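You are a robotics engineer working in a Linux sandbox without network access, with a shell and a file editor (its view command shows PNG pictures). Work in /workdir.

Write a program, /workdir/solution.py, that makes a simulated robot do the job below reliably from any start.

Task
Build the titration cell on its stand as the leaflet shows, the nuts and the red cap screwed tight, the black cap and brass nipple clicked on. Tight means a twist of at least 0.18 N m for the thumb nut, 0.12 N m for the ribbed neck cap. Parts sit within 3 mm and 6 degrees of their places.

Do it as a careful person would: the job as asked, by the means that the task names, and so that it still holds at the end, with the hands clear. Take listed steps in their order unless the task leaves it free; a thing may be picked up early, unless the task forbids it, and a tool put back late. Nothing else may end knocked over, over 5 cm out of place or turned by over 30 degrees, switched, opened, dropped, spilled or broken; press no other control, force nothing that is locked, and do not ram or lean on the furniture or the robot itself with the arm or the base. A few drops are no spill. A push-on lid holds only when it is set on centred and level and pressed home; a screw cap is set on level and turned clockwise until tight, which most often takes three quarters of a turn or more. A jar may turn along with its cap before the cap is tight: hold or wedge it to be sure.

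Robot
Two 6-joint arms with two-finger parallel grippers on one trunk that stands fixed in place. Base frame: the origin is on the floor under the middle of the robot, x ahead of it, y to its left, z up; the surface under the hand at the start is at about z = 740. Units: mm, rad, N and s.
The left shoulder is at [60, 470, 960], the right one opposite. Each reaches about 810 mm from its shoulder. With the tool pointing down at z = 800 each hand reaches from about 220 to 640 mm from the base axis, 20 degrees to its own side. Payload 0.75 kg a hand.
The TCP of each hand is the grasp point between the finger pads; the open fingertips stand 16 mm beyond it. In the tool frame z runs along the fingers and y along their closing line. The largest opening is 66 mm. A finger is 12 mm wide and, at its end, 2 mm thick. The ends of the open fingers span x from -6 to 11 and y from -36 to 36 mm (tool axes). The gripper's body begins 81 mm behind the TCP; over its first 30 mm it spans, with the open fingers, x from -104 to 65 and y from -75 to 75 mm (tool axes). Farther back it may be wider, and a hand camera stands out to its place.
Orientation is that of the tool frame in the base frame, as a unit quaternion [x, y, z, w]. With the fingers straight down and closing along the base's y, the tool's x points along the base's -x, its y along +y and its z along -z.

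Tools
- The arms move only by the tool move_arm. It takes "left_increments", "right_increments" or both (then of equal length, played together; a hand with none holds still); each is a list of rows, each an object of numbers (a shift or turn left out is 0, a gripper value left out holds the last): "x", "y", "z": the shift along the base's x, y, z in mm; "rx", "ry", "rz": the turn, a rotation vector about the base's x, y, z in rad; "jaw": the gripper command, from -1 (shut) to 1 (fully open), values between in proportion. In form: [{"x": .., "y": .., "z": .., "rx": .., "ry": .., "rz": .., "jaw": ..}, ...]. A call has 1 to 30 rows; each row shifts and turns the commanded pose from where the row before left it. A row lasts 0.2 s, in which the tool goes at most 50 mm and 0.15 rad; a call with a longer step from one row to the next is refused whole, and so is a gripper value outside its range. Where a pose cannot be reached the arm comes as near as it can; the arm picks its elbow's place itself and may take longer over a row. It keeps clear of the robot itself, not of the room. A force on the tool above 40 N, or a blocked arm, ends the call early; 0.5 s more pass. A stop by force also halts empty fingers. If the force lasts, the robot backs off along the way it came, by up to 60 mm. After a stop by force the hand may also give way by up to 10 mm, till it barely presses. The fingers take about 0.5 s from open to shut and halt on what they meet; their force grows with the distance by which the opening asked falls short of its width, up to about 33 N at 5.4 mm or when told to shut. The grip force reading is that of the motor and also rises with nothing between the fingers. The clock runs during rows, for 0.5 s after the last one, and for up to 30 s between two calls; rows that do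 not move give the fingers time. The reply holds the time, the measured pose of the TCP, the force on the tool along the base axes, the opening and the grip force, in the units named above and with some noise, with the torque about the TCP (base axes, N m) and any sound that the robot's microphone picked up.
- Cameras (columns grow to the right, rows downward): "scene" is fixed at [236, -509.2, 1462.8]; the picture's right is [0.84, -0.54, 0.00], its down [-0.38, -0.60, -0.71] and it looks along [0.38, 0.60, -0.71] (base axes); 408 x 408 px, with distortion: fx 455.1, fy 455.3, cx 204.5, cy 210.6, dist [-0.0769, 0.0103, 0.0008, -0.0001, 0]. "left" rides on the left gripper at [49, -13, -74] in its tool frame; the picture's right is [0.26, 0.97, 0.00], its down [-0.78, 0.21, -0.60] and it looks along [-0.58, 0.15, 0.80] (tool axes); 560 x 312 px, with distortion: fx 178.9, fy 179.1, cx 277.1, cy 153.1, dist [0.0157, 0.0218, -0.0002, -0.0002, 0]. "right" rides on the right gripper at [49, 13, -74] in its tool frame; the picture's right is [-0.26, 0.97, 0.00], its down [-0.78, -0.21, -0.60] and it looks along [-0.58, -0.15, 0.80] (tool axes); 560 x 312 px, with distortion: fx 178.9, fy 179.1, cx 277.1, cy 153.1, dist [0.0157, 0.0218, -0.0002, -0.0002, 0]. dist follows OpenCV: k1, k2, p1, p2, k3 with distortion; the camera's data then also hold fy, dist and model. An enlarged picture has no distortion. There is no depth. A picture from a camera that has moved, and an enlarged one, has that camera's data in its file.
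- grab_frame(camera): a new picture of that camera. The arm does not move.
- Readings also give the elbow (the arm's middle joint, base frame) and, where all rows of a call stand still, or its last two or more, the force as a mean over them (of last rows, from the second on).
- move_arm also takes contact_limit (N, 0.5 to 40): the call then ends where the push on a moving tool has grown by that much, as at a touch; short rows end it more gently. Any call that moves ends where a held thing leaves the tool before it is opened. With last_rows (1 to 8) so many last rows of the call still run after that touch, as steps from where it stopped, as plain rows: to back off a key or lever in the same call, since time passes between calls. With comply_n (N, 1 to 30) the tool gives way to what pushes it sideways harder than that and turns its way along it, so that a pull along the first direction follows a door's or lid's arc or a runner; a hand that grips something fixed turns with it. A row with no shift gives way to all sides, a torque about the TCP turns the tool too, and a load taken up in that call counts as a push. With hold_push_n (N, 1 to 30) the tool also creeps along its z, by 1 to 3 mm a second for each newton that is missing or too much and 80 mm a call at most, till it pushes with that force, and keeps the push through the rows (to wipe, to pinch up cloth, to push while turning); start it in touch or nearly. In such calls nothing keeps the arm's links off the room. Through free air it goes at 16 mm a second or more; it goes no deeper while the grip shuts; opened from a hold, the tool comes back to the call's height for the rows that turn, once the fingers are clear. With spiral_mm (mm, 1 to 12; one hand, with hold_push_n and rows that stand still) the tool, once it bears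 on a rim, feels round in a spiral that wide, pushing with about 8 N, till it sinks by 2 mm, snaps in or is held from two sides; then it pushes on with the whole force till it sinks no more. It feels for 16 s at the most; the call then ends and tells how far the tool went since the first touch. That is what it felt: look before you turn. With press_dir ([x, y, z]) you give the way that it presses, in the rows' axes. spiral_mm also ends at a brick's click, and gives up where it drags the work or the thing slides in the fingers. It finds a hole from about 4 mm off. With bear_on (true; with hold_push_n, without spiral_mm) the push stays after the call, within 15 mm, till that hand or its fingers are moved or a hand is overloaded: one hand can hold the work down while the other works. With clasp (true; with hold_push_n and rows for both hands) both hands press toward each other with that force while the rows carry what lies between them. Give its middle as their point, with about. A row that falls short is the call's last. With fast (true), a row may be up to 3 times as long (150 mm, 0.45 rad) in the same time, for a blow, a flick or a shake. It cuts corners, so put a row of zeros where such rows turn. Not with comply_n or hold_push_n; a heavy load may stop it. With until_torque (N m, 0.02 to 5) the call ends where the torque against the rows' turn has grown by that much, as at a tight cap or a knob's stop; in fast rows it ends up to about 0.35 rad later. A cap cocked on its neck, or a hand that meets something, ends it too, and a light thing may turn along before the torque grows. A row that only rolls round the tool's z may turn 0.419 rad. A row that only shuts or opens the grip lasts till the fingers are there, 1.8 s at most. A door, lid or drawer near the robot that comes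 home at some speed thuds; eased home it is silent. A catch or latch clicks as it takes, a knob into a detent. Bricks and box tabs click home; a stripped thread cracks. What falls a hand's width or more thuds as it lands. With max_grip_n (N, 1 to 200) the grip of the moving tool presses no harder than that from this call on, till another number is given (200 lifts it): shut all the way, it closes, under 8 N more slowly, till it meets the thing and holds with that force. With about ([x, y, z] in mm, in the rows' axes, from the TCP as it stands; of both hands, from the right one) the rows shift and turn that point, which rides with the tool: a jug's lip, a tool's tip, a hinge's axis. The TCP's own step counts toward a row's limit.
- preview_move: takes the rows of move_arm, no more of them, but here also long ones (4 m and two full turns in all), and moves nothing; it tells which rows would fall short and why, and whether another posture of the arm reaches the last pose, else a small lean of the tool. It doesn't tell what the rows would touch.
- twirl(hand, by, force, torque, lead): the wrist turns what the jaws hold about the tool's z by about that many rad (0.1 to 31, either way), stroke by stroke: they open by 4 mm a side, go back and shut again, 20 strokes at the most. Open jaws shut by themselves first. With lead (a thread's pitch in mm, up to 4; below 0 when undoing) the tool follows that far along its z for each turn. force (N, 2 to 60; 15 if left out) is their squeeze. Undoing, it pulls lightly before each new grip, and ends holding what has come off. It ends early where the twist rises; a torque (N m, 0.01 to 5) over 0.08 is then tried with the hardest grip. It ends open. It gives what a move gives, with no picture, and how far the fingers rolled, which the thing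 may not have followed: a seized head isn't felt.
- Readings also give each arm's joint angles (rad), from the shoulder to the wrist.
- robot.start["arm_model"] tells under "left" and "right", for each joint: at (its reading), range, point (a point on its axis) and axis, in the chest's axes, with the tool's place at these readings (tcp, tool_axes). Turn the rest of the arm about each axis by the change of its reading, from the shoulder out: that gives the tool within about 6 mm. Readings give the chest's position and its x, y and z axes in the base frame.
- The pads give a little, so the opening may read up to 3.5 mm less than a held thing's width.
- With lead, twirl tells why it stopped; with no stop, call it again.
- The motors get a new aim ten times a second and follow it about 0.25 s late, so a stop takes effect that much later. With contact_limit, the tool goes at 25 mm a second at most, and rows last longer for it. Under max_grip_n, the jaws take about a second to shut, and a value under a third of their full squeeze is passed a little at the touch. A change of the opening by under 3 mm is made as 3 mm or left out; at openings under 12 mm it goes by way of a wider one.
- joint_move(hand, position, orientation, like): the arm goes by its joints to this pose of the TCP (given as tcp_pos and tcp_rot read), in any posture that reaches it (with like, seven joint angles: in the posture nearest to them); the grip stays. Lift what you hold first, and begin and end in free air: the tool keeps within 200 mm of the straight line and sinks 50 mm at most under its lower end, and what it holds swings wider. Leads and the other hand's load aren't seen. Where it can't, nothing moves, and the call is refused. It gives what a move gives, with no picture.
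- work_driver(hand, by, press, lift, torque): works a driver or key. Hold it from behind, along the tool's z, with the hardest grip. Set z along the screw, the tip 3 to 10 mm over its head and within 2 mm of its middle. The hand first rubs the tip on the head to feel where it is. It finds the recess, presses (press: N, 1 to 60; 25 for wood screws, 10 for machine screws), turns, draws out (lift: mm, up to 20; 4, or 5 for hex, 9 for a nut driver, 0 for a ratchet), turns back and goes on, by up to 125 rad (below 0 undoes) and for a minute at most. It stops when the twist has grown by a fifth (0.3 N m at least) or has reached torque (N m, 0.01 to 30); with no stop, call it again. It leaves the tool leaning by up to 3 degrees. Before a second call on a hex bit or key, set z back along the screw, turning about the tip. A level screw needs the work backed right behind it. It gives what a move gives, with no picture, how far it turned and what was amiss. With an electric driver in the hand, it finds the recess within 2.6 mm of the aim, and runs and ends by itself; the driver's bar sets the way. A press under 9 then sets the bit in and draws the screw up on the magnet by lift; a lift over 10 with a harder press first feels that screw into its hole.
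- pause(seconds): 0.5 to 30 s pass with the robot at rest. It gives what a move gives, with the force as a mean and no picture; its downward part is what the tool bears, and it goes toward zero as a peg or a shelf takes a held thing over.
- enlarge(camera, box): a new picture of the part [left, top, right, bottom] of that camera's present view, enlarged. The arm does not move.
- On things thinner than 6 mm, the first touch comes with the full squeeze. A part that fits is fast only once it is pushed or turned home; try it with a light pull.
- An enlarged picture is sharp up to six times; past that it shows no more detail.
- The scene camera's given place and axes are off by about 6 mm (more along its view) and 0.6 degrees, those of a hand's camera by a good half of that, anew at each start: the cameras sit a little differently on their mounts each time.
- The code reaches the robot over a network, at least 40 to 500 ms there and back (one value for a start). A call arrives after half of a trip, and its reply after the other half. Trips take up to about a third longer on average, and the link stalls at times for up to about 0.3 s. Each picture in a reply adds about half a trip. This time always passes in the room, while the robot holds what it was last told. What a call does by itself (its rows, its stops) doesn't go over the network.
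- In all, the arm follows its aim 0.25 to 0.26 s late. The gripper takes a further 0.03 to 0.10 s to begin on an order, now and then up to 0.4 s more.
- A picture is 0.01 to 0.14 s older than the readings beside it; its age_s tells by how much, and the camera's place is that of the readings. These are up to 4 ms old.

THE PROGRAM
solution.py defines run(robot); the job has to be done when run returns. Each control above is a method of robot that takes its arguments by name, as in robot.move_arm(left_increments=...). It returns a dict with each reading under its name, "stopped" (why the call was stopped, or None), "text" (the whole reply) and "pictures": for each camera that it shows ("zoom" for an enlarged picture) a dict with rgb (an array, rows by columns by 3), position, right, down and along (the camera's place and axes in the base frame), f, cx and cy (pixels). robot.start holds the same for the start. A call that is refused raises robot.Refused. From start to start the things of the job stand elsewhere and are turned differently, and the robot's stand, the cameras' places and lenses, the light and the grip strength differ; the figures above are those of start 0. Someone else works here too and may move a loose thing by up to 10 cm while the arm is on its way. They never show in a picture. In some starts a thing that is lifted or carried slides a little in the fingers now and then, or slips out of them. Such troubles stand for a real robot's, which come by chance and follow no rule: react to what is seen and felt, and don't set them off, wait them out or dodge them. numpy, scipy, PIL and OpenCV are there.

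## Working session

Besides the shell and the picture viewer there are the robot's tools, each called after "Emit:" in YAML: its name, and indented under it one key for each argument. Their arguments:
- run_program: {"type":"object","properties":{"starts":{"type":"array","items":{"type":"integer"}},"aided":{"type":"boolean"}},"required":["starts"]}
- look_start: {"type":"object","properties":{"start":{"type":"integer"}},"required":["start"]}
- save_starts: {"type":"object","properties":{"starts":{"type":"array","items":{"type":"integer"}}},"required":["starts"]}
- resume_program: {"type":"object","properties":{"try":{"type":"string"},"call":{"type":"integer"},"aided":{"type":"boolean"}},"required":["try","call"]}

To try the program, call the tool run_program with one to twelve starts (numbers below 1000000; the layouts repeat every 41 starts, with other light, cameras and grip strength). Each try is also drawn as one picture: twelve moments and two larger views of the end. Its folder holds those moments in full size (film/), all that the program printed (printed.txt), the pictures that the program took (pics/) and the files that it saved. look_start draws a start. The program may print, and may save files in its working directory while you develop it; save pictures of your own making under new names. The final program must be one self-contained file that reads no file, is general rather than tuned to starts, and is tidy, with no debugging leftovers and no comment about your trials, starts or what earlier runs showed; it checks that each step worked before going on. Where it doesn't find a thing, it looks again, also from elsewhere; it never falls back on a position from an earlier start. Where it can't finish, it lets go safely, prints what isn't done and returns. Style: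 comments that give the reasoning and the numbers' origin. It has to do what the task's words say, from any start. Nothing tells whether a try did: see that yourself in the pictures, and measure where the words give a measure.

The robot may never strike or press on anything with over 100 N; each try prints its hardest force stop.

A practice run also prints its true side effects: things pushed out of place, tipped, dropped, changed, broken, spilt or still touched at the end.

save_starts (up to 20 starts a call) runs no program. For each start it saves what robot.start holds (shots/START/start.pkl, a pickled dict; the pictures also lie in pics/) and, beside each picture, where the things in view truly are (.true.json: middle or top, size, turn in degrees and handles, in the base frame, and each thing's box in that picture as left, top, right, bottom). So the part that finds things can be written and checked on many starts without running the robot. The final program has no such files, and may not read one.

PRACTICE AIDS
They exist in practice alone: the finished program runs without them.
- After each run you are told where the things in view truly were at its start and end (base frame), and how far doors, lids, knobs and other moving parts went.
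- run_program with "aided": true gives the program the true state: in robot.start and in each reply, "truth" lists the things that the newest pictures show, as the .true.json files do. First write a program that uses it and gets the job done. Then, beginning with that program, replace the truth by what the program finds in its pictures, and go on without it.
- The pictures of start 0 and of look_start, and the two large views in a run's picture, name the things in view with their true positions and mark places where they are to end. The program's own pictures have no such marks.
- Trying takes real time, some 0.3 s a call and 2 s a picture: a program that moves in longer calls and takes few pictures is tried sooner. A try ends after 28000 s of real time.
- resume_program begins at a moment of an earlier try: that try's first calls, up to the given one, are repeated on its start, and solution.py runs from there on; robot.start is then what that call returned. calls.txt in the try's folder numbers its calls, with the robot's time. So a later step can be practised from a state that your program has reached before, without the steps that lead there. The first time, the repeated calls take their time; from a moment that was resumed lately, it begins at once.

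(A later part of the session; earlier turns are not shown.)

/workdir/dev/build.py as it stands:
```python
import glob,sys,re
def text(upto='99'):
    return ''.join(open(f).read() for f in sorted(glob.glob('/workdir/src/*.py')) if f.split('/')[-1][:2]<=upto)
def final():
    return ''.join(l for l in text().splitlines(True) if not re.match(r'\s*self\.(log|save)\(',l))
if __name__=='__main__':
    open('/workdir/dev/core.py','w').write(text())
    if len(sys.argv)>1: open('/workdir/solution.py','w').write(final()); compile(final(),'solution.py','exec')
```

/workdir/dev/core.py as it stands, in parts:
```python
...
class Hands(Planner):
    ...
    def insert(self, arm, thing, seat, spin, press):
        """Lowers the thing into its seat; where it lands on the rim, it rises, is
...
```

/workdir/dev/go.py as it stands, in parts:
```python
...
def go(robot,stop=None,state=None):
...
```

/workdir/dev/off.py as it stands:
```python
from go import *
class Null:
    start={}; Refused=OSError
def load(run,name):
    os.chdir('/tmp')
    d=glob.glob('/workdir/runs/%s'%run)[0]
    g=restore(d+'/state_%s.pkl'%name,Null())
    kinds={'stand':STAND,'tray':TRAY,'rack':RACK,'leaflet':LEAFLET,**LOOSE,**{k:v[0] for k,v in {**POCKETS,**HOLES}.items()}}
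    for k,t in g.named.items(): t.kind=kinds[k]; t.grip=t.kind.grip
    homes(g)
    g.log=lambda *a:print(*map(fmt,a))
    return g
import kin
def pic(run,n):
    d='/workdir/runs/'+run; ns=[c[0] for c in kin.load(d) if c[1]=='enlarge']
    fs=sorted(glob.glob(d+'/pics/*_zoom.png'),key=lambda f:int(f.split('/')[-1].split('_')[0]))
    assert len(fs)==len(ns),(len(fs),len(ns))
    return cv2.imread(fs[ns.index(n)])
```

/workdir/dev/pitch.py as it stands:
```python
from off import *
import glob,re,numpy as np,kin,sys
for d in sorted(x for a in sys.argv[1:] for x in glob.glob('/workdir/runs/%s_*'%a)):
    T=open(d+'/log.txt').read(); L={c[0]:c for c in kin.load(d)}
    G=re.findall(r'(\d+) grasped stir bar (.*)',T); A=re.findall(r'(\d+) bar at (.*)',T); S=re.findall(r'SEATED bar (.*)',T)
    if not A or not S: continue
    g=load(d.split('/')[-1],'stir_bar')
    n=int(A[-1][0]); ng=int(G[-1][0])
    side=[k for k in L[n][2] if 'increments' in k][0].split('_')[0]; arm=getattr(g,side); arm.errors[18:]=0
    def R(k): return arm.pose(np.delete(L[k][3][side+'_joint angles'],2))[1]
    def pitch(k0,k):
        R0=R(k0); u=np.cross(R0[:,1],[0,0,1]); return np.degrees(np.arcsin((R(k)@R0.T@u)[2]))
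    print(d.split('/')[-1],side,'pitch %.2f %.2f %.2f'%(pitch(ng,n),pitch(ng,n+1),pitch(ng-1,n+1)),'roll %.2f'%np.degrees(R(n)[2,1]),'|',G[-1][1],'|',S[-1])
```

Emit:
run_program:
  starts: [232,233,234,256,273,274,275,287]

```text
start 232: the program ran to its end; ended at 1632 s after 1042 calls; force stops 0; side effects: none; picture: runs/090_start232/film.png
truly, at the start (base frame, mm): cell stand middle [501.0, 75.0, 813.0], turned -81.0 degrees; cell cup middle [637.0, 260.0, 777.0], turned -103.0 degrees; cell gasket middle [404.0, 235.0, 745.0], turned -91.0 degrees; cell head middle [465.0, 368.0, 754.0], turned -126.0 degrees; spacer middle [395.0, -59.0, 784.0], turned -57.0 degrees; spacer middle [425.0, -105.0, 784.0], turned -57.0 degrees; small stir bar middle [455.0, -151.0, 756.0], turned -57.0 degrees; joint sleeve middle [349.0, -88.0, 754.0], turned -57.0 degrees; joint sleeve middle [379.0, -134.0, 754.0], turned -57.0 degrees; joint sleeve middle [408.0, -181.0, 754.0], turned -57.0 degrees; septum plug middle [438.0, -227.0, 751.0], turned -57.0 degrees; generator electrode middle [615.0, -155.0, 806.0], turned -101.0 degrees; indicator electrode middle [596.0, -253.0, 810.0], turned -101.0 degrees; gas inlet middle [624.0, -106.0, 807.0], turned -101.0 degrees; bead tube middle [605.0, -204.0, 848.0], turned -101.0 degrees; vent stopper middle [484.0, -198.0, 754.0], turned -57.0 degrees
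truly, at the end (base frame, mm): cell stand middle [404.0, 100.0, 813.0], turned -88.0 degrees; cell cup middle [405.0, 100.0, 817.0], turned -159.0 degrees; cell gasket middle [405.0, 100.0, 854.0], turned -103.0 degrees; cell head middle [404.0, 99.0, 873.0], turned -88.0 degrees; spacer middle [402.0, 155.0, 820.0], turned -44.0 degrees; spacer middle [406.0, 45.0, 820.0], turned -86.0 degrees; joint sleeve middle [422.0, 83.0, 872.0], turned -13.0 degrees; joint sleeve middle [421.0, 117.0, 872.0], turned -100.0 degrees; joint sleeve middle [388.0, 115.0, 872.0], turned -73.0 degrees; septum plug middle [388.0, 82.0, 886.0], turned -84.0 degrees; generator electrode middle [421.0, 117.0, 859.0], turned -21.0 degrees; indicator electrode middle [422.0, 83.0, 862.0], turned -130.0 degrees; gas inlet middle [388.0, 115.0, 859.0], turned -36.0 degrees; bead tube middle [421.0, 118.0, 928.0], turned -108.0 degrees; vent stopper middle [421.0, 118.0, 959.0], turned -87.0 degrees; thumb nut middle [402.0, 155.0, 881.0], turned 167.0 degrees
The titration cell is built.

start 233: the program ran to its end; ended at 1799 s after 1129 calls; force stops 0; side effects: none; picture: runs/090_start233/film.png
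truly, at the start (base frame, mm): cell stand middle [496.0, 84.0, 813.0], turned -108.0 degrees; cell cup middle [604.0, 238.0, 777.0], turned -94.0 degrees; cell gasket middle [392.0, 235.0, 745.0], turned -94.0 degrees; cell head middle [484.0, 397.0, 754.0], turned -73.0 degrees; spacer middle [469.0, -107.0, 784.0], turned -128.0 degrees; spacer middle [435.0, -151.0, 784.0], turned -128.0 degrees; small stir bar middle [402.0, -194.0, 756.0], turned -128.0 degrees; joint sleeve middle [425.0, -74.0, 754.0], turned -128.0 degrees; joint sleeve middle [392.0, -117.0, 754.0], turned -128.0 degrees; joint sleeve middle [358.0, -161.0, 754.0], turned -128.0 degrees; septum plug middle [325.0, -204.0, 751.0], turned -128.0 degrees; generator electrode middle [573.0, -104.0, 806.0], turned -89.0 degrees; indicator electrode middle [575.0, -204.0, 810.0], turned -89.0 degrees; gas inlet middle [572.0, -54.0, 807.0], turned -89.0 degrees; bead tube middle [574.0, -154.0, 848.0], turned -89.0 degrees; vent stopper middle [368.0, -238.0, 754.0], turned -128.0 degrees
truly, at the end (base frame, mm): cell stand middle [407.0, 91.0, 813.0], turned -110.0 degrees; cell cup middle [407.0, 91.0, 817.0], turned -78.0 degrees; cell gasket middle [408.0, 92.0, 854.0], turned -110.0 degrees; cell head middle [407.0, 90.0, 873.0], turned -110.0 degrees; spacer middle [426.0, 142.0, 820.0], turned -91.0 degrees; spacer middle [388.0, 40.0, 820.0], turned -155.0 degrees; joint sleeve middle [417.0, 69.0, 872.0], turned -103.0 degrees; generator electrode middle [427.0, 101.0, 859.0], turned -45.0 degrees; indicator electrode middle [417.0, 69.0, 862.0], turned -75.0 degrees; gas inlet middle [398.0, 111.0, 859.0], turned -107.0 degrees; bead tube middle [427.0, 101.0, 928.0], turned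 -103.0 degrees; vent stopper middle [427.0, 101.0, 959.0], turned 180.0 degrees; thumb nut middle [388.0, 40.0, 881.0], turned 152.0 degrees; thumb nut middle [426.0, 143.0, 881.0], turned -175.0 degrees; ribbed neck cap middle [385.0, 81.0, 887.0], turned -110.0 degrees; contact cap middle [417.0, 69.0, 915.0], turned -126.0 degrees
Not done: the stir bar is not seen within 3 mm and 6 degrees of its place in the cup.

start 234: the program ran to its end; ended at 1878 s after 1086 calls; force stops 0; side effects: none; picture: runs/090_start234/film.png
truly, at the start (base frame, mm): cell stand middle [476.0, 85.0, 813.0], turned -97.0 degrees; cell cup middle [637.0, 257.0, 777.0], turned -100.0 degrees; cell gasket middle [518.0, 226.0, 745.0], turned -90.0 degrees; cell head middle [414.0, 386.0, 754.0], turned -92.0 degrees; spacer middle [476.0, -86.0, 784.0], turned -84.0 degrees; spacer middle [482.0, -141.0, 784.0], turned -84.0 degrees; small stir bar middle [488.0, -196.0, 756.0], turned -84.0 degrees; joint sleeve middle [421.0, -92.0, 754.0], turned -84.0 degrees; joint sleeve middle [427.0, -147.0, 754.0], turned -84.0 degrees; joint sleeve middle [433.0, -202.0, 754.0], turned -84.0 degrees; septum plug middle [439.0, -256.0, 751.0], turned -84.0 degrees; generator electrode middle [620.0, -148.0, 806.0], turned -107.0 degrees; indicator electrode middle [591.0, -244.0, 810.0], turned -107.0 degrees; gas inlet middle [635.0, -100.0, 807.0], turned -107.0 degrees; bead tube middle [605.0, -196.0, 848.0], turned -107.0 degrees; vent stopper middle [494.0, -250.0, 754.0], turned -84.0 degrees
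truly, at the end (base frame, mm): cell stand middle [412.0, 99.0, 813.0], turned -103.0 degrees; cell cup middle [413.0, 99.0, 817.0], turned -103.0 degrees; cell gasket middle [414.0, 99.0, 854.0], turned -108.0 degrees; cell head middle [413.0, 100.0, 873.0], turned -103.0 degrees; spacer middle [425.0, 153.0, 820.0], turned -112.0 degrees; spacer middle [400.0, 46.0, 820.0], turned -42.0 degrees; small stir bar middle [413.0, 100.0, 788.0], turned 168.0 degrees; joint sleeve middle [426.0, 80.0, 872.0], turned -46.0 degrees; joint sleeve middle [432.0, 112.0, 872.0], turned -40.0 degrees; joint sleeve middle [401.0, 120.0, 872.0], turned 3.0 degrees; septum plug middle [393.0, 87.0, 886.0], turned -1.0 degrees; generator electrode middle [433.0, 113.0, 859.0], turned -40.0 degrees; indicator electrode middle [426.0, 80.0, 862.0], turned 6.0 degrees; gas inlet middle [401.0, 120.0, 859.0], turned -76.0 degrees; bead tube middle [432.0, 113.0, 928.0], turned -36.0 degrees; vent stopper middle [433.0, 113.0, 959.0], turned 1.0 degrees
The titration cell is built.

start 256: the program ran to its end; ended at 1840 s after 1100 calls; force stops 0; side effects: none; picture: runs/090_start256/film.png
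truly, at the start (base frame, mm): cell stand middle [524.0, 87.0, 813.0], turned -68.0 degrees; cell cup middle [617.0, 260.0, 777.0], turned -106.0 degrees; cell gasket middle [361.0, 127.0, 745.0], turned -122.0 degrees; cell head middle [399.0, 396.0, 754.0], turned -126.0 degrees; spacer middle [428.0, -97.0, 784.0], turned -82.0 degrees; spacer middle [436.0, -151.0, 784.0], turned -82.0 degrees; small stir bar middle [444.0, -206.0, 756.0], turned -82.0 degrees; joint sleeve middle [374.0, -104.0, 754.0], turned -82.0 degrees; joint sleeve middle [381.0, -159.0, 754.0], turned -82.0 degrees; joint sleeve middle [389.0, -213.0, 754.0], turned -82.0 degrees; septum plug middle [397.0, -268.0, 751.0], turned -82.0 degrees; generator electrode middle [591.0, -138.0, 806.0], turned -81.0 degrees; indicator electrode middle [607.0, -237.0, 810.0], turned -81.0 degrees; gas inlet middle [583.0, -89.0, 807.0], turned -81.0 degrees; bead tube middle [599.0, -188.0, 848.0], turned -81.0 degrees; vent stopper middle [451.0, -260.0, 754.0], turned -82.0 degrees
truly, at the end (base frame, mm): cell stand middle [405.0, 109.0, 813.0], turned -73.0 degrees; cell cup middle [405.0, 108.0, 817.0], turned 150.0 degrees; cell gasket middle [406.0, 107.0, 854.0], turned -126.0 degrees; cell head middle [405.0, 108.0, 873.0], turned -73.0 degrees; spacer middle [390.0, 161.0, 820.0], turned -26.0 degrees; spacer middle [421.0, 56.0, 820.0], turned -109.0 degrees; small stir bar middle [405.0, 107.0, 788.0], turned 15.0 degrees; joint sleeve middle [426.0, 98.0, 872.0], turned -148.0 degrees; joint sleeve middle [417.0, 129.0, 872.0], turned -119.0 degrees; joint sleeve middle [385.0, 119.0, 872.0], turned -88.0 degrees; septum plug middle [394.0, 88.0, 886.0], turned -130.0 degrees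; generator electrode middle [417.0, 129.0, 859.0], turned -15.0 degrees; indicator electrode middle [426.0, 98.0, 862.0], turned -112.0 degrees; gas inlet middle [385.0, 119.0, 859.0], turned -54.0 degrees; bead tube middle [417.0, 129.0, 928.0], turned -90.0 degrees; vent stopper middle [417.0, 130.0, 959.0], turned -95.0 degrees
The titration cell is built.

start 273: the program ran to its end; ended at 1603 s after 1062 calls; force stops 0; side effects: none; picture: runs/090_start273/film.png
truly, at the start (base frame, mm): cell stand middle [501.0, 75.0, 813.0], turned -81.0 degrees; cell cup middle [638.0, 260.0, 777.0], turned -103.0 degrees; cell gasket middle [404.0, 235.0, 745.0], turned -91.0 degrees; cell head middle [465.0, 368.0, 754.0], turned -126.0 degrees; spacer middle [395.0, -59.0, 784.0], turned -58.0 degrees; spacer middle [425.0, -105.0, 784.0], turned -58.0 degrees; small stir bar middle [455.0, -151.0, 756.0], turned -58.0 degrees; joint sleeve middle [349.0, -88.0, 754.0], turned -58.0 degrees; joint sleeve middle [379.0, -135.0, 754.0], turned -58.0 degrees; joint sleeve middle [408.0, -181.0, 754.0], turned -58.0 degrees; septum plug middle [438.0, -227.0, 751.0], turned -58.0 degrees; generator electrode middle [615.0, -155.0, 806.0], turned -101.0 degrees; indicator electrode middle [596.0, -253.0, 810.0], turned -101.0 degrees; gas inlet middle [624.0, -106.0, 807.0], turned -101.0 degrees; bead tube middle [605.0, -204.0, 848.0], turned -101.0 degrees; vent stopper middle [484.0, -198.0, 754.0], turned -58.0 degrees
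truly, at the end (base frame, mm): cell stand middle [390.0, 90.0, 813.0], turned -86.0 degrees; cell cup middle [390.0, 90.0, 817.0], turned -160.0 degrees; cell gasket middle [391.0, 90.0, 854.0], turned -105.0 degrees; cell head middle [390.0, 89.0, 873.0], turned -86.0 degrees; spacer middle [386.0, 144.0, 820.0], turned -45.0 degrees; spacer middle [394.0, 35.0, 820.0], turned -47.0 degrees; small stir bar middle [390.0, 91.0, 788.0], turned -176.0 degrees; joint sleeve middle [408.0, 74.0, 872.0], turned 1.0 degrees; joint sleeve middle [405.0, 108.0, 872.0], turned -71.0 degrees; joint sleeve middle [373.0, 105.0, 872.0], turned -62.0 degrees; septum plug middle [374.0, 72.0, 886.0], turned -85.0 degrees; generator electrode middle [405.0, 108.0, 859.0], turned -47.0 degrees; indicator electrode middle [408.0, 74.0, 862.0], turned -68.0 degrees; gas inlet middle [373.0, 105.0, 859.0], turned -62.0 degrees; bead tube middle [405.0, 108.0, 928.0], turned -108.0 degrees; vent stopper middle [405.0, 108.0, 959.0], turned -86.0 degrees
The titration cell is built.

start 274: the program ran to its end; ended at 2010 s after 1076 calls; force stops 0; side effects: none; picture: runs/090_start274/film.png
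truly, at the start (base frame, mm): cell stand middle [497.0, 84.0, 813.0], turned -108.0 degrees; cell cup middle [604.0, 238.0, 777.0], turned -94.0 degrees; cell gasket middle [392.0, 235.0, 745.0], turned -94.0 degrees; cell head middle [484.0, 396.0, 754.0], turned -73.0 degrees; spacer middle [469.0, -107.0, 784.0], turned -128.0 degrees; spacer middle [435.0, -151.0, 784.0], turned -128.0 degrees; small stir bar middle [402.0, -194.0, 756.0], turned -128.0 degrees; joint sleeve middle [425.0, -74.0, 754.0], turned -128.0 degrees; joint sleeve middle [392.0, -117.0, 754.0], turned -128.0 degrees; joint sleeve middle [358.0, -161.0, 754.0], turned -128.0 degrees; septum plug middle [325.0, -204.0, 751.0], turned -128.0 degrees; generator electrode middle [573.0, -104.0, 806.0], turned -89.0 degrees; indicator electrode middle [575.0, -204.0, 810.0], turned -89.0 degrees; gas inlet middle [572.0, -54.0, 807.0], turned -89.0 degrees; bead tube middle [574.0, -154.0, 848.0], turned -89.0 degrees; vent stopper middle [368.0, -238.0, 754.0], turned -128.0 degrees
truly, at the end (base frame, mm): cell stand middle [410.0, 92.0, 813.0], turned -106.0 degrees; cell cup middle [411.0, 91.0, 817.0], turned -74.0 degrees; cell gasket middle [411.0, 92.0, 854.0], turned -107.0 degrees; cell head middle [410.0, 91.0, 873.0], turned -106.0 degrees; spacer middle [426.0, 145.0, 820.0], turned -86.0 degrees; spacer middle [395.0, 39.0, 820.0], turned -151.0 degrees; small stir bar middle [408.0, 89.0, 788.0], turned 166.0 degrees; joint sleeve middle [423.0, 71.0, 872.0], turned -91.0 degrees; joint sleeve middle [431.0, 103.0, 872.0], turned -121.0 degrees; joint sleeve middle [399.0, 112.0, 872.0], turned -151.0 degrees; septum plug middle [390.0, 80.0, 886.0], turned 170.0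 degrees; generator electrode middle [431.0, 104.0, 859.0], turned -12.0 degrees; indicator electrode middle [423.0, 71.0, 862.0], turned -75.0 degrees; gas inlet middle [399.0, 113.0, 859.0], turned -96.0 degrees; bead tube middle [431.0, 104.0, 928.0], turned -103.0 degrees; vent stopper middle [431.0, 104.0, 959.0], turned 178.0 degrees
Not done: the stir bar is not seen within 3 mm and 6 degrees of its place in the cup.

start 275: the program ran to its end; ended at 1685 s after 1051 calls; force stops 0; side effects: none; picture: runs/090_start275/film.png
truly, at the start (base frame, mm): cell stand middle [476.0, 85.0, 813.0], turned -97.0 degrees; cell cup middle [637.0, 257.0, 777.0], turned -100.0 degrees; cell gasket middle [518.0, 226.0, 745.0], turned -90.0 degrees; cell head middle [414.0, 386.0, 754.0], turned -92.0 degrees; spacer middle [476.0, -86.0, 784.0], turned -84.0 degrees; spacer middle [482.0, -141.0, 784.0], turned -84.0 degrees; small stir bar middle [488.0, -196.0, 756.0], turned -84.0 degrees; joint sleeve middle [421.0, -92.0, 754.0], turned -84.0 degrees; joint sleeve middle [427.0, -147.0, 754.0], turned -84.0 degrees; joint sleeve middle [433.0, -202.0, 754.0], turned -84.0 degrees; septum plug middle [439.0, -256.0, 751.0], turned -84.0 degrees; generator electrode middle [620.0, -148.0, 806.0], turned -107.0 degrees; indicator electrode middle [591.0, -244.0, 810.0], turned -107.0 degrees; gas inlet middle [635.0, -100.0, 807.0], turned -107.0 degrees; bead tube middle [605.0, -196.0, 848.0], turned -107.0 degrees; vent stopper middle [494.0, -250.0, 754.0], turned -84.0 degrees
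truly, at the end (base frame, mm): cell stand middle [413.0, 98.0, 813.0], turned -103.0 degrees; cell cup middle [414.0, 97.0, 817.0], turned -104.0 degrees; cell gasket middle [413.0, 99.0, 854.0], turned -106.0 degrees; cell head middle [413.0, 97.0, 873.0], turned -103.0 degrees; spacer middle [426.0, 151.0, 820.0], turned -112.0 degrees; spacer middle [400.0, 44.0, 820.0], turned -43.0 degrees; small stir bar middle [415.0, 97.0, 788.0], turned 166.0 degrees; joint sleeve middle [426.0, 78.0, 872.0], turned -58.0 degrees; joint sleeve middle [432.0, 110.0, 872.0], turned -28.0 degrees; joint sleeve middle [401.0, 118.0, 872.0], turned 2.0 degrees; septum plug middle [393.0, 86.0, 886.0], turned -1.0 degrees; generator electrode middle [432.0, 111.0, 859.0], turned -40.0 degrees; indicator electrode middle [426.0, 78.0, 862.0], turned 6.0 degrees; gas inlet middle [401.0, 118.0, 859.0], turned -83.0 degrees; bead tube middle [432.0, 111.0, 928.0], turned -37.0 degrees; vent stopper middle [432.0, 111.0, 959.0], turned 2.0 degrees
The titration cell is built.

start 287: the program ran to its end; ended at 1902 s after 1044 calls; force stops 0; side effects: none; picture: runs/090_start287/film.png
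truly, at the start (base frame, mm): cell stand middle [466.0, 80.0, 813.0], turned -92.0 degrees; cell cup middle [625.0, 138.0, 777.0], turned -81.0 degrees; cell gasket middle [417.0, 219.0, 745.0], turned -93.0 degrees; cell head middle [359.0, 355.0, 754.0], turned -86.0 degrees; spacer middle [514.0, -58.0, 784.0], turned -90.0 degrees; spacer middle [514.0, -113.0, 784.0], turned -90.0 degrees; small stir bar middle [514.0, -168.0, 756.0], turned -90.0 degrees; joint sleeve middle [459.0, -58.0, 754.0], turned -90.0 degrees; joint sleeve middle [459.0, -113.0, 754.0], turned -90.0 degrees; joint sleeve middle [459.0, -168.0, 754.0], turned -90.0 degrees; septum plug middle [459.0, -223.0, 751.0], turned -90.0 degrees; generator electrode middle [653.0, -80.0, 806.0], turned -90.0 degrees; indicator electrode middle [653.0, -180.0, 810.0], turned -90.0 degrees; gas inlet middle [653.0, -30.0, 807.0], turned -90.0 degrees; bead tube middle [653.0, -130.0, 848.0], turned -90.0 degrees; vent stopper middle [514.0, -223.0, 754.0], turned -90.0 degrees
truly, at the end (base frame, mm): cell stand middle [374.0, 82.0, 813.0], turned -92.0 degrees; cell cup middle [374.0, 82.0, 817.0], turned -78.0 degrees; cell gasket middle [373.0, 82.0, 854.0], turned -111.0 degrees; cell head middle [373.0, 81.0, 873.0], turned -92.0 degrees; spacer middle [372.0, 27.0, 820.0], turned -74.0 degrees; small stir bar middle [373.0, 82.0, 788.0], turned 177.0 degrees; joint sleeve middle [390.0, 64.0, 872.0], turned -17.0 degrees; joint sleeve middle [391.0, 98.0, 872.0], turned -111.0 degrees; joint sleeve middle [358.0, 98.0, 872.0], turned -78.0 degrees; septum plug middle [356.0, 65.0, 886.0], turned -102.0 degrees; gas inlet middle [358.0, 98.0, 859.0], turned -52.0 degrees; bead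 tube middle [391.0, 98.0, 928.0], turned -59.0 degrees; vent stopper middle [391.0, 98.0, 959.0], turned -99.0 degrees; thumb nut middle [372.0, 27.0, 881.0], turned 178.0 degrees; thumb nut middle [376.0, 137.0, 881.0], turned -142.0 degrees; ribbed neck cap middle [356.0, 66.0, 887.0], turned -138.0 degrees
The titration cell is built.
```

```bash
cd /workdir; python3 dev/build.py; cp solution.py /tmp/final_090.py; cat > solution.py <<'E'
import sys; sys.path.insert(0,'/workdir/dev')
from go import *
def run(robot): go(robot, stop='stir bar')
E
cd dev; python3 pitch.py 076 079 080 082 089 2>&1 | cut -c1-190 | sort -k2,2 | awk '{print}' | head -70
```

```text
076_start21 left pitch -0.61 -0.26 -0.26 roll -0.14 | 7.20 8.90 [-0.5 -0.7 -0.1] [-2.6  4.7  5. ] | True [-0.1  1.   0. ] -0.77
076_start22 left pitch -0.57 -0.59 -0.83 roll 0.28 | 7.10 8.90 [ 0.3  1.4 -1. ] [-0.9  2.8  3.4] | True [-0.6  0.5  0. ] 0.04
076_start23 left pitch -0.09 0.04 0.05 roll 0.23 | 7.00 8.90 [ 1.3  2.4 -0.8] [-1.4  3.1  5. ] | True [0.4 1.  0. ] 0.61
076_start24 left pitch -0.55 -0.50 -0.38 roll -0.06 | 7.10 8.90 [ 0.7 -0.8 -0.7] [-0.7  2.5  1.4] | True [1.8 0.  0. ] -0.37
076_start25 left pitch -0.05 -0.05 0.05 roll 0.07 | 7.10 8.90 [0.6 0.9 0.4] [-3.   6.5  1.7] | True [-3.8 13.6  0. ] 18.21
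076_start27 left pitch -0.37 -0.35 -0.35 roll 0.19 | 7.10 8.90 [ 0.1  0.3 -1.5] [ 0.  -1.8  6.4] | True [-0.5  0.1  0. ] -0.42
076_start28 left pitch -0.54 -0.33 -0.36 roll 0.10 | 7.20 8.90 [ 0.3  0.4 -0.6] [-1.5  2.3  3.6] | True [-1.1  1.7  0. ] -0.51
076_start29 left pitch -0.40 -0.53 -0.58 roll -0.09 | 7.30 8.90 [-0.5 -0.6  0.8] [ 4.4 -8.3 -0.4] | True [ 0.2 -0.3  0. ] 0.44
079_start209 left pitch 0.06 0.07 0.27 roll 0.18 | 7.00 8.90 [ 0.2  0.4 -0.3] [-3.2  7.7  1.2] | True [0.1 0.8 0. ] -0.27
079_start210 left pitch -0.25 -0.01 0.10 roll 0.01 | 7.20 8.90 [ 1.1  0.6 -1.2] [-0.5  0.7  5.9] | True [-9.6  0.2  0. ] -4.85
079_start211 left pitch -0.12 -0.27 0.08 roll 0.15 | 7.00 8.90 [ 0.7 -1.  -0.6] [-0.1 -0.3  4.4] | True [0.6 0.2 0. ] -0.21
079_start214 left pitch -0.10 -0.02 -0.03 roll -0.02 | 7.30 8.90 [ 0.2 -0.4 -0. ] [-3.4  8.1  1.3] | True [-0.3  0.9  0. ] -1.35
079_start215 left pitch 0.23 0.19 0.12 roll -0.01 | 7.20 8.90 [-0.3  0.9 -0.9] [ 1.3 -3.   8. ] | True [-0.3  0.5 -0. ] 1.38
079_start216 left pitch -0.05 0.20 0.20 roll -0.00 | 7.20 8.90 [-0.7  0.2 -1.3] [-2.4  4.   3.1] | True [-1.1  1.3  0. ] 1.04
079_start217 left pitch -0.25 -0.28 -0.24 roll -0.27 | 7.20 8.90 [-0.8  0.4 -1. ] [ 1.4 -2.6  6.3] | True [0.5 0.2 0. ] -0.27
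079_start218 left pitch -0.06 -0.17 -0.26 roll 0.16 | 7.10 8.90 [-1.1  1.   0.1] [-3.1  6.4  1.3] | True [-1.6  0.7  0. ] -0.58
079_start219 left pitch 0.01 -0.06 -0.03 roll -0.09 | 7.20 8.90 [-0.2  0.1 -0.1] [0.4 0.5 4.4] | True [-0.4 -0.4  0. ] 1.39
079_start220 left pitch 0.09 0.05 0.77 roll -0.03 | 7.20 8.90 [ 1.4 -0.4  0.6] [-0.4  0.9  1.2] | True [ 2.7  0.1 -0. ] -0.07
080_start213 left pitch 0.09 -0.12 -0.13 roll 0.05 | 7.00 8.90 [-0.1  0.6 -1.2] [-1.5  2.4  3.2] | True [-0.5  0.   0. ] 0.40
080_start221 left pitch 0.17 -0.07 -0.18 roll 0.07 | 7.00 8.90 [-0.3  0.1 -0.6] [-2.4  5.8  1.5] | True [-1.1  0.7  0. ] 0.06
080_start222 left pitch -0.28 -0.30 -0.31 roll -0.35 | 7.00 8.90 [ 0.1 -0.8 -0.6] [-0.8  2.6  2.4] | True [-0.6  0.3 -0. ] 0.90
080_start224 left pitch -0.26 -0.20 -0.08 roll -0.43 | 7.20 8.90 [ 1.1  0.9 -1.3] [0.2 0.8 4.8] | True [1.9 0.3 0. ] -1.01
080_start226 left pitch -0.13 -0.28 -0.28 roll -0.06 | 7.00 8.90 [ 0.3  0.6 -0.8] [ 0.5 -2.3  6.6] | True [-1.2  0.8  0. ] 0.11
080_start227 left pitch 0.07 -0.21 -0.33 roll -0.03 | 7.00 8.90 [-2.   2.9  1.9] [ 4.4 -9.2 -0.5] | True [-0.2 -0.3  0. ] 0.01
080_start228 left pitch -0.05 -0.02 -0.02 roll -0.04 | 7.00 8.90 [ 0.2  0.3 -1.7] [ 0.4 -0.2  4.7] | True [1.6 0.2 0. ] -0.08
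080_start229 left pitch -0.14 0.01 0.19 roll -0.12 | 7.00 8.90 [1.  0.7 0.1] [-1.3  2.6  1.2] | True [0.9 0.5 0. ] 0.03
080_start230 left pitch -0.22 0.02 0.28 roll 0.16 | 7.10 8.90 [ 0.2 -0.7 -0.5] [-1.4  2.6  1.4] | True [1.4 0.6 0. ] -0.09
080_start231 left pitch -0.02 -0.17 -0.25 roll -0.16 | 7.20 8.90 [-0.5  2.4 -1.8] [ 0.1 -0.2  4.3] | True [0.6 0.5 0. ] 0.19
082_start246 left pitch -0.03 0.17 0.08 roll 0.18 | 7.10 8.90 [0.  0.6 0.2] [-0.3  0.5  1.3] | True [0.9 0.3 0. ] -0.18
082_start247 left pitch 0.03 0.23 0.23 roll 0.17 | 7.30 8.90 [-0.6  1.4 -1.3] [ 4.4 -9.7 -0.4] | True [ 1.3  1.2 -0. ] 0.57
082_start248 left pitch 0.04 -0.15 -0.15 roll 0.14 | 7.30 8.90 [ 0.1  0.2 -0.2] [ 0.8 -1.6  1.2] | True [-1.2 -0.   0. ] -0.62
082_start249 left pitch 0.22 0.09 0.04 roll -0.13 | 7.20 8.90 [-0.3  0.6 -1.1] [ 0.  -0.2  1.1] | True [ 0.1  0.5 -0. ] -0.02
082_start250 left pitch 0.10 -0.20 -0.02 roll -0.12 | 7.20 8.90 [-0.6  0.4 -0.7] [-2.2  4.8  1.3] | True [ 0.7 -0.7  0. ] 2.13
082_start251 left pitch 0.11 -0.28 -0.29 roll 0.18 | 7.10 8.90 [-0.8  0.8 -1.6] [ 0.3 -1.7 10.2] | True [-0.3  0.2  0. ] -0.23
082_start254 left pitch -0.30 -0.27 -0.44 roll -0.08 | 7.00 8.90 [-0.6  0.6  1.5] [ 1.  -1.9 -0.6] | True [-0.5  0.4  0. ] -0.04
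082_start257 left pitch -0.06 -0.29 -0.36 roll -0.19 | 7.00 8.90 [-1.3  0.1 -1.6] [-3.6  6.7  1.4] | True [-1.   0.1  0. ] -0.92
089_start265 left pitch 0.17 0.48 0.42 roll 0.14 | 7.30 8.90 [ 0.8  0.3 -1.3] [-1.8  3.9  4.8] | True [ 1.7 -0.5  0. ] -1.02
089_start267 left pitch -0.07 -0.18 -0.18 roll 0.01 | 7.10 8.90 [ 0.   0.3 -1.1] [ 0.6 -1.5  1.1] | True [-0.2 -0.9  0. ] 0.27
089_start269 left pitch -0.15 -0.15 -0.15 roll -0.07 | 7.10 8.90 [-0.5  0.3  0.2] [-3.   6.   1.1] | True [ 7.7  1.5 -0. ] 4.84
089_start271 left pitch 0.08 -0.20 -0.08 roll 0.07 | 7.10 8.90 [-1.2 -0.1 -1. ] [-1.3  3.8  1.5] | True [1.4 0.1 0. ] -0.14
076_start20 right pitch -0.45 -0.45 -0.43 roll 0.31 | 7.00 8.90 [-0.5 -0.4 -0.1] [1.3 1.  4. ] | True [0.5 1.4 0. ] -0.05
076_start26 right pitch -0.59 -0.63 -0.46 roll -0.07 | 7.10 8.90 [0.2 0.6 0.2] [-1.7 -1.2  1.7] | True [-0.1  0.5  0. ] 0.27
079_start212 right pitch -0.12 -0.39 -0.29 roll -0.05 | 7.20 8.90 [-0.1  0.2  0.1] [-3.1 -2.8  1.5] | True [ 0.2 -0.6 -0. ] -1.06
080_start223 right pitch 0.14 0.16 0.05 roll -0.04 | 7.20 8.90 [-0.8 -1.  -1.1] [1.  0.5 2.1] | True [-0.2  1.8  0. ] 0.32
080_start225 right pitch -0.01 -0.01 -0.20 roll -0.02 | 7.10 8.90 [ 0.3 -1.4 -1.1] [1.3 0.5 5.9] | True [-1.4  0.2  0. ] 0.23
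082_start252 right pitch 0.06 -0.07 0.07 roll -0.16 | 7.30 8.90 [ 1.2  1.2 -0.5] [-2.  -1.4  1.2] | True [ 3.  -0.4  0. ] -0.19
082_start253 right pitch 0.18 0.13 0.38 roll -0.16 | 7.10 8.90 [-0.1  0.8 -0.3] [-2.9 -2.6  2.1] | True [-0.2  0.5 -0. ] 1.01
082_start255 right pitch -0.03 0.13 0.11 roll -0.14 | 7.20 8.90 [-0.1 -0.9 -0.3] [-0.8  0.3  7.5] | True [0.8 0.6 0. ] -0.73
089_start272 right pitch -0.08 -0.04 -0.21 roll -0.05 | 7.10 8.90 [-2.7 -2.2 -1.5] [-1.2 -0.7  1.4] | True [1.9 0.4 0. ] 1.22
```

```bash
cd /workdir; ls; ls runs | tail -12; cat solution.py | head -20; wc -l src/*.py
```

```text
dev
pics
runs
shots
solution.py
src
start0
089_start269
089_start270
089_start271
089_start272
090_start232
090_start233
090_start234
090_start256
090_start273
090_start274
090_start275
090_start287
import sys; sys.path.insert(0,'/workdir/dev')
from go import *
def run(robot): go(robot, stop='stir bar')
   223 src/10_geometry.py
   185 src/20_parts.py
   141 src/30_belief.py
   271 src/40_arm.py
   283 src/50_vision.py
   221 src/60_bench.py
   216 src/70_find.py
   379 src/80_skills.py
   118 src/82_fasten.py
   261 src/90_job.py
  2298 total
```

```bash
cd /workdir; cat src/90_job.py
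```

```text
# ----------------------------------------------------------------------------
# The job.
# ----------------------------------------------------------------------------

class Job(Fitter):
    def __init__(self, robot):
        super().__init__(robot)
        self.to_do, self.flaws = [*POCKETS, *LOOSE, *HOLES], []

    # --- when something is amiss ---

    def confirm(self, thing):
        """Looks at the stand, the tray or the rack from above. If it is not where it was,
        its outline is sought as far as it may have been moved, which is 10 cm."""
        p, R = thing.p, thing.R
        family, middle = [t for t in self.family(thing) if t in self.things], thing.point(0, 0, thing.kind.top / 2)
        thing.loosen([3, 3, 0, 0, 0, 0.03])
        for view in self.overlook(middle, thing.kind.radius + 15, tilt=0.45, distance=300):
            if self.fit(view, *family):
                return
        guesses = [(None, p, rz(angle) @ R) for angle in np.arange(-0.75, 0.8, 0.15)]
        for swung in (0, 0.6, -0.6):
            for view in self.overlook(middle, thing.kind.radius + 110, None, swung, 0.3, distance=360):
                if self.try_out(view, thing, guesses, [35, 35, 0.05, 0, 0, 0.05]):
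                    return
        thing.put(None, p, R, lying_spread(thing.kind, R))
        self.find(thing)

    def stuck_in(self, thing, slot):
        """Looks whether a thing sits in a seat or a pocket, perhaps high, or cocked in
        its mouth. What one view suggests, the next has to bear out."""
        leans = [np.eye(3)] + [turn(size * rz(k * np.pi / 3)[0]) for size in (0.25, 0.5) for k in range(6)]
        base, at, entry, foot, last = slot.base, slot.at, slot.entry, thing.kind.foot * EZ, thing.pose()
        turned = rz(bearing(base.pose()[1].T @ last[1][:, 0]))
        guesses = ([(base, at + (entry - 4) * EZ + foot - W @ foot, W @ turned) for W in leans]
                   + [(base, at + height * EZ, turned) for height in np.arange(0, entry - 4, 6)])
        middle = base.point(*at + (thing.kind.top + entry) / 2 * EZ)
        size, found = thing.body().size, False
        for swung, tilt in ((0, 0.8), (0.7, 0.5), (-0.7, 0.5), (0.3, 0.2)):
            for view in self.overlook(middle, size + 12, None, swung, tilt, distance=190 + size):
                if found and self.fit(view, thing, least=0.48):
                    return True
                found = self.try_out(view, thing, guesses, [1.5, 1.5, 3, 0.07, 0.07, 0])
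        thing.put(None, *last, np.zeros(6))
        return False

    def recover(self, thing, seat):
        """Finds out how things stand after a hitch: whether the stand is still in its
        place, how the thing is held, or else where it has got to."""
        stand, holder = self.named["stand"], next((arm for arm in self.arms if thing.parent is arm and arm.held), None)
        for arm in self.arms:
            if arm is not holder:
                arm.let_go()
        if holder or thing is stand:
            self.confirm(stand)
            if holder and not self.refit(holder, thing):
                self.put_down(thing)
            return
        # What was let go near its pocket or its seat has most likely dropped into that.
        last, rest = thing.pose(), [t for t in self.things if t is not thing]
        slots = [slot for slot in (thing.home, seat) if slot and norm((slot.pose()[0] - last[0])[:2]) < 40]
        if thing.parent in self.arms:
            self.things = rest
            thing.put(None, *last, np.zeros(6))
        self.confirm(stand)
        self.things = rest
        self.save("lost")
        for slot in slots:
            if slot is thing.home:
                self.confirm(slot.base)
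            if thing.kind is STIR_BAR and slot is seat:
                # The cup's mouth is 62 mm wide, and its wall hides much of what lies in it.
                thing.put(seat.base, seat.at - seat.R[:, 2] * STIR_BAR.top / 2, seat.R, np.zeros(6))
            elif not self.stuck_in(thing, slot):
                continue
            self.things.append(thing)
            return
        self.find(thing, fallen=True)

    def persist(self, thing, seat, step):
        """Does a step until it tells that it has worked."""
        hitch = None
        for _ in range(8):
            try:
                if hitch:
                    self.recover(thing, seat)
                hitch = None
                if step():
                    return
                self.log("AGAIN", thing.name)
            except Hitch as new:
                self.log("LOST", thing.name, new)
                hitch = new
        raise Trouble("the %s does not come right: %s" % (thing.name, hitch or "it is not as it should be"))

    # --- the stand's place ---

    def workplace(self, stand):
        """Screwing needs an upright hand, which cannot reach the middle of the bench.
        Returns the nearest place for the stand where it can, and what lies in the way."""
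        home, R = stand.pose()
        screws = [R @ (*at, 190) for at in (*POSTS, NECK)]
        foot = STAND.skin[STAND.skin[:, 2] < 12][::2] @ R.T
        others = [(t, t.body()) for t in self.things if t.parent is None and t is not stand]

        places = []
        for x, y in itertools.product(range(360, 540, 10), range(0, 170, 10)):
            p = np.array([x, y, TABLE])
            cost = (sum(self.effort(p + at, 0).min() for at in screws)
                    + self.effort(p + 150 * EZ, 0.1).min()       # one hand reaches into the cup,
                    + self.effort(p + 200 * EZ, 0.6).max())      # and both reach the top of the cell
            places.append((cost + 0.02 * norm(p - home), p))
        best = 100, None, None
        for cost, p in sorted(places, key=lambda place: place[0]):
            if cost < best[0]:
                swept = np.vstack([foot + at for at in np.linspace(home, p, 2 + int(norm(p - home) / 20))[1:]])
                near = [t for t, body in others if body.clearance(swept, 20) < 20]
                cost += sum(4 if t.name in LOOSE else np.inf for t in near)
                best = min(best, (cost, p, near), key=lambda place: place[0])
        self.log("workplace", best[0], home, best[1], [t.name for t in best[2] or ()])
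        if best[1] is None:
            raise Trouble("there is no place for the stand within reach")
        return best[1:]

    def drag(self, stand, place):
        """Slides the stand by the wall of its ring, which is low enough not to tip it."""
        ways = []
        for arm, tilt in itertools.product(self.arms, self.TILTS):
            room = Room(self, arm, self.things, alone=True)
            for ease, hand in self.grasps(arm, stand, STAND.grip, tilt, 50):
                there = self.ease(room, compose((place, stand.R), hand), 10, 50)
                ways.append((min(ease, there) - 2 * tilt, arm, hand))
        _, arm, hand = max(ways, key=lambda way: way[0])
        self.grasp(arm, stand, STAND.grip, hand)
        (goal, R), force = compose((place, stand.R), hand), 9
        # The stand's friction is 14 N or more, and a pull that is too strong would carry it too
        # far. So it goes in legs of 35 mm, and the pull grows whenever a leg falls short.
        while force < 30 and (short := (goal - arm.pose()[0]) * [1, 1, 0]) @ unit(place - stand.p) > 4:
            leg, way = min(norm(short), 35), unit(short)
            self.log("   drag", force, short, arm.force)
            lag = -self.steer(arm, (goal - short + leg * way, R), 6, learn=0, push=force * way) @ way
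            if force > 17 and lag > leg - 1.5:
                break      # the arm is at its limit, and needs a new hold
            force += 3 * (lag > 4)
        arm.relax()
        arm.jaw(STAND.grip.width + 10)
        stand.put(None, np.r_[(arm.pose()[0] - stand.R @ hand[0])[:2], TABLE], stand.R, [4, 4, 0.05, 0, 0, 0.1])
        self.rise(arm, 50)
        self.confirm(stand)
        self.log("dragged", stand.p - place, bearing(stand.R[:, 0]) / DEG)

    def pull_near(self, stand):
        place, in_the_way = self.workplace(stand)
        track = [Body(STAND.solids, p, stand.R) for p in np.linspace(stand.p, place, 4)]
        for thing in in_the_way:
            self.persist(thing, None, lambda: self.put_down(thing, track) or True)
        if norm(stand.p - place) > 12:
            self.drag(stand, place)
        return norm(stand.p - place) <= 12

    # --- the steps ---

    def drop_in(self, bar, seat, along):
        """Lets the bar go 36 mm over the bottom, which is as deep in the cup as the fingers can open."""
        cup, drop = seat.base, 36
        turns = [rz(along - bearing(cup.pose()[1][:, 0]) + end) @ ry(side * np.pi / 2)
                 for end in (0, np.pi) for side in (1, -1)]
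        way = self.fetch(bar, [Seat(cup, seat.at + drop * EZ - R[:, 2] * bar.kind.top / 2, seat.entry + 4 - drop, R,
                                    keyed=True, play=4) for R in turns])
        arm, over, hold = way.arm, way.seat, (bar.p, bar.R)
        spin = self.line_up(arm, bar, over)
        # The fingers hide most of the bar, so its hold is better known from the taking.
        bar.put(arm, *hold, self.SLIDE)
        self.sink(arm, self.hand_for(bar, over, spin, 0), (over.entry, 20, 10, 4, 0), 1.0)
        self.log("bar at", cup.body().local(bar.point(0, 0, 12.5)), arm.force)
        arm.jaw(bar.grip.width + over.play)
        bar.put(cup, over.at - drop * EZ, over.R, np.zeros(6))
        self.rise(arm, over.entry + 10)

    def lay_in(self, bar, seat):
        """The stir bar is to lie in the middle of the cup, along the line of the posts. No finger
        reaches the bottom, so a bar that has bounced astray stays so, and the rest is built."""
        cup, stand = seat.base, self.named["stand"]
        if bar.parent is not cup:
            self.drop_in(bar, seat, bearing(stand.R[:, 0]))
        bar.loosen([5, 5, 0.05, 0, 0, 0.2])
        seen = any(self.fit(view, bar, cup) for swung in (0, 0.6, -0.6)
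                   for view in self.overlook(cup.point(0, 0, 20), 30, None, swung, distance=230))
        off, axis = bar.point(0, 0, bar.kind.top / 2) - seat.pose()[0], bar.pose()[1][:, 2]
        self.log("SEATED bar", seen, off @ stand.R, np.arcsin(axis @ stand.R[:, 1]) / DEG)
        if not seen or norm(off) > 3 or abs(axis @ stand.R[:, 1]) > np.sin(6 * DEG):
            self.flaws.append("the stir bar is not seen within 3 mm and 6 degrees of its place in the cup")
        return True

    def steps(self):
        """The leaflet's steps 2 to 11: what to do with which part, its seat, and more.
        The entries are the lengths by which two parts overlap."""
        t = self.named
        stand, cup, head = t["stand"], t["cup"], t["head"]
        for ordinal, at in zip(("first", "second"), POSTS):
            yield self.place, ordinal + " spacer", Seat(stand, (*at, 40), 107)
        yield self.place, "cup", Seat(stand, (0, 0, 40), 12)
        # The bar goes in before the gasket narrows the cup's mouth.
        yield self.lay_in, "stir bar", Seat(cup, (0, 0, 7.5), 68, ry(np.pi / 2))
        # A fingertip may land on the cup's rim as early as the gasket's skirt (6 deep) would. The
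        # skirt has 2 mm of play, so any landing counts as within, and the look afterwards decides.
        yield self.place, "gasket", Seat(cup, (0, 0, 75), 6 + 1 + self.WITHIN)
        yield self.place, "head", Seat(stand, (0, 0, 119.6), 27.4, keyed=True)
        # The torques leave 0.1 N m for the reading's noise and the wrist's own friction.
        for ordinal, at in zip(("first", "second"), POSTS):
            yield self.screw_on, ordinal + " nut", Seat(stand, (*at, 133.6), 13.4), 0.3
        yield self.place, "septum", Seat(head, (*NECK, 28), -SEPTUM.foot)
        yield self.screw_on, "red cap", Seat(head, (*NECK, 17), 16), 0.22
        # The red cap bars the right hand from the yellow port, which therefore gets
        # the sleeve that is nearest to the left hand.
        sleeves = {"yellow": "first sleeve", "blue": "second sleeve", "green": "third sleeve"}
        for colour, name in sleeves.items():
            yield self.place, name, Seat(head, (*PORTS[colour], 14), -SLEEVE.foot)
        # The far ports come first, so that the hand need not reach over tall parts.
        for name, colour in (("generator", "blue"), ("indicator", "yellow"), ("gas inlet", "green")):
            yield self.place, name, Seat(t[sleeves[colour]], (0, 0, SLEEVE.top), -t[name].kind.foot)
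        yield self.click_on, "nipple", Seat(t["gas inlet"], (0, 0, 19.8), 8), Grip((12.9, 24.8), 5.8)
        yield self.click_on, "black cap", Seat(t["indicator"], (0, 0, 23.75), 8), Grip((17, 21), 6)
        yield self.place, "bead tube", Seat(t["generator"], (0, 0, GENERATOR.top), -BEAD_TUBE.foot)
        yield self.place, "stopper", Seat(t["bead tube"], (0, 0, BEAD_TUBE.top), -STOPPER.foot)

    def fit_part(self, do, name, seat, *more):
        thing = self.named[name]
        self.left.snapped = self.right.snapped = False
        self.persist(thing, seat, lambda: do(thing, seat, *more))
        self.to_do.remove(name)

    def work(self):
        self.survey()
        stand = self.named["stand"]
        self.persist(stand, None, lambda: self.pull_near(stand))
        for step in self.steps():
            self.fit_part(*step)

    def withdraw(self):
        """Sets down what a hand still holds, and takes both hands clear."""
        for thing in self.things:
            if thing.parent in self.arms and thing.parent.held:
                with contextlib.suppress(Trouble):
                    self.put_down(thing)
        for arm in self.arms:
            with contextlib.suppress(Trouble):
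                arm.let_go()
                self.park(arm)


def run(robot):
    job = Job(robot)
    try:
        job.work()
    except Exception as trouble:      # whatever the cause, the hands have to let go and come clear
        job.flaws.append("%s; not fitted: %s" % (trouble, ", ".join(job.to_do)))
    job.withdraw()
    print("Not done: %s." % "; ".join(job.flaws) if job.flaws else "The titration cell is built.")
```

```bash
cd /workdir; python3 dev/build.py; cat solution.py; cat dev/pitch.py | head -50
```

```text
import sys; sys.path.insert(0,'/workdir/dev')
from go import *
def run(robot): go(robot, stop='stir bar')
from off import *
import glob,re,numpy as np,kin,sys
for d in sorted(x for a in sys.argv[1:] for x in glob.glob('/workdir/runs/%s_*'%a)):
    T=open(d+'/log.txt').read(); L={c[0]:c for c in kin.load(d)}
    G=re.findall(r'(\d+) grasped stir bar (.*)',T); A=re.findall(r'(\d+) bar at (.*)',T); S=re.findall(r'SEATED bar (.*)',T)
    if not A or not S: continue
    g=load(d.split('/')[-1],'stir_bar')
    n=int(A[-1][0]); ng=int(G[-1][0])
    side=[k for k in L[n][2] if 'increments' in k][0].split('_')[0]; arm=getattr(g,side); arm.errors[18:]=0
    def R(k): return arm.pose(np.delete(L[k][3][side+'_joint angles'],2))[1]
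    def pitch(k0,k):
        R0=R(k0); u=np.cross(R0[:,1],[0,0,1]); return np.degrees(np.arcsin((R(k)@R0.T@u)[2]))
    print(d.split('/')[-1],side,'pitch %.2f %.2f %.2f'%(pitch(ng,n),pitch(ng,n+1),pitch(ng-1,n+1)),'roll %.2f'%np.degrees(R(n)[2,1]),'|',G[-1][1],'|',S[-1])
```

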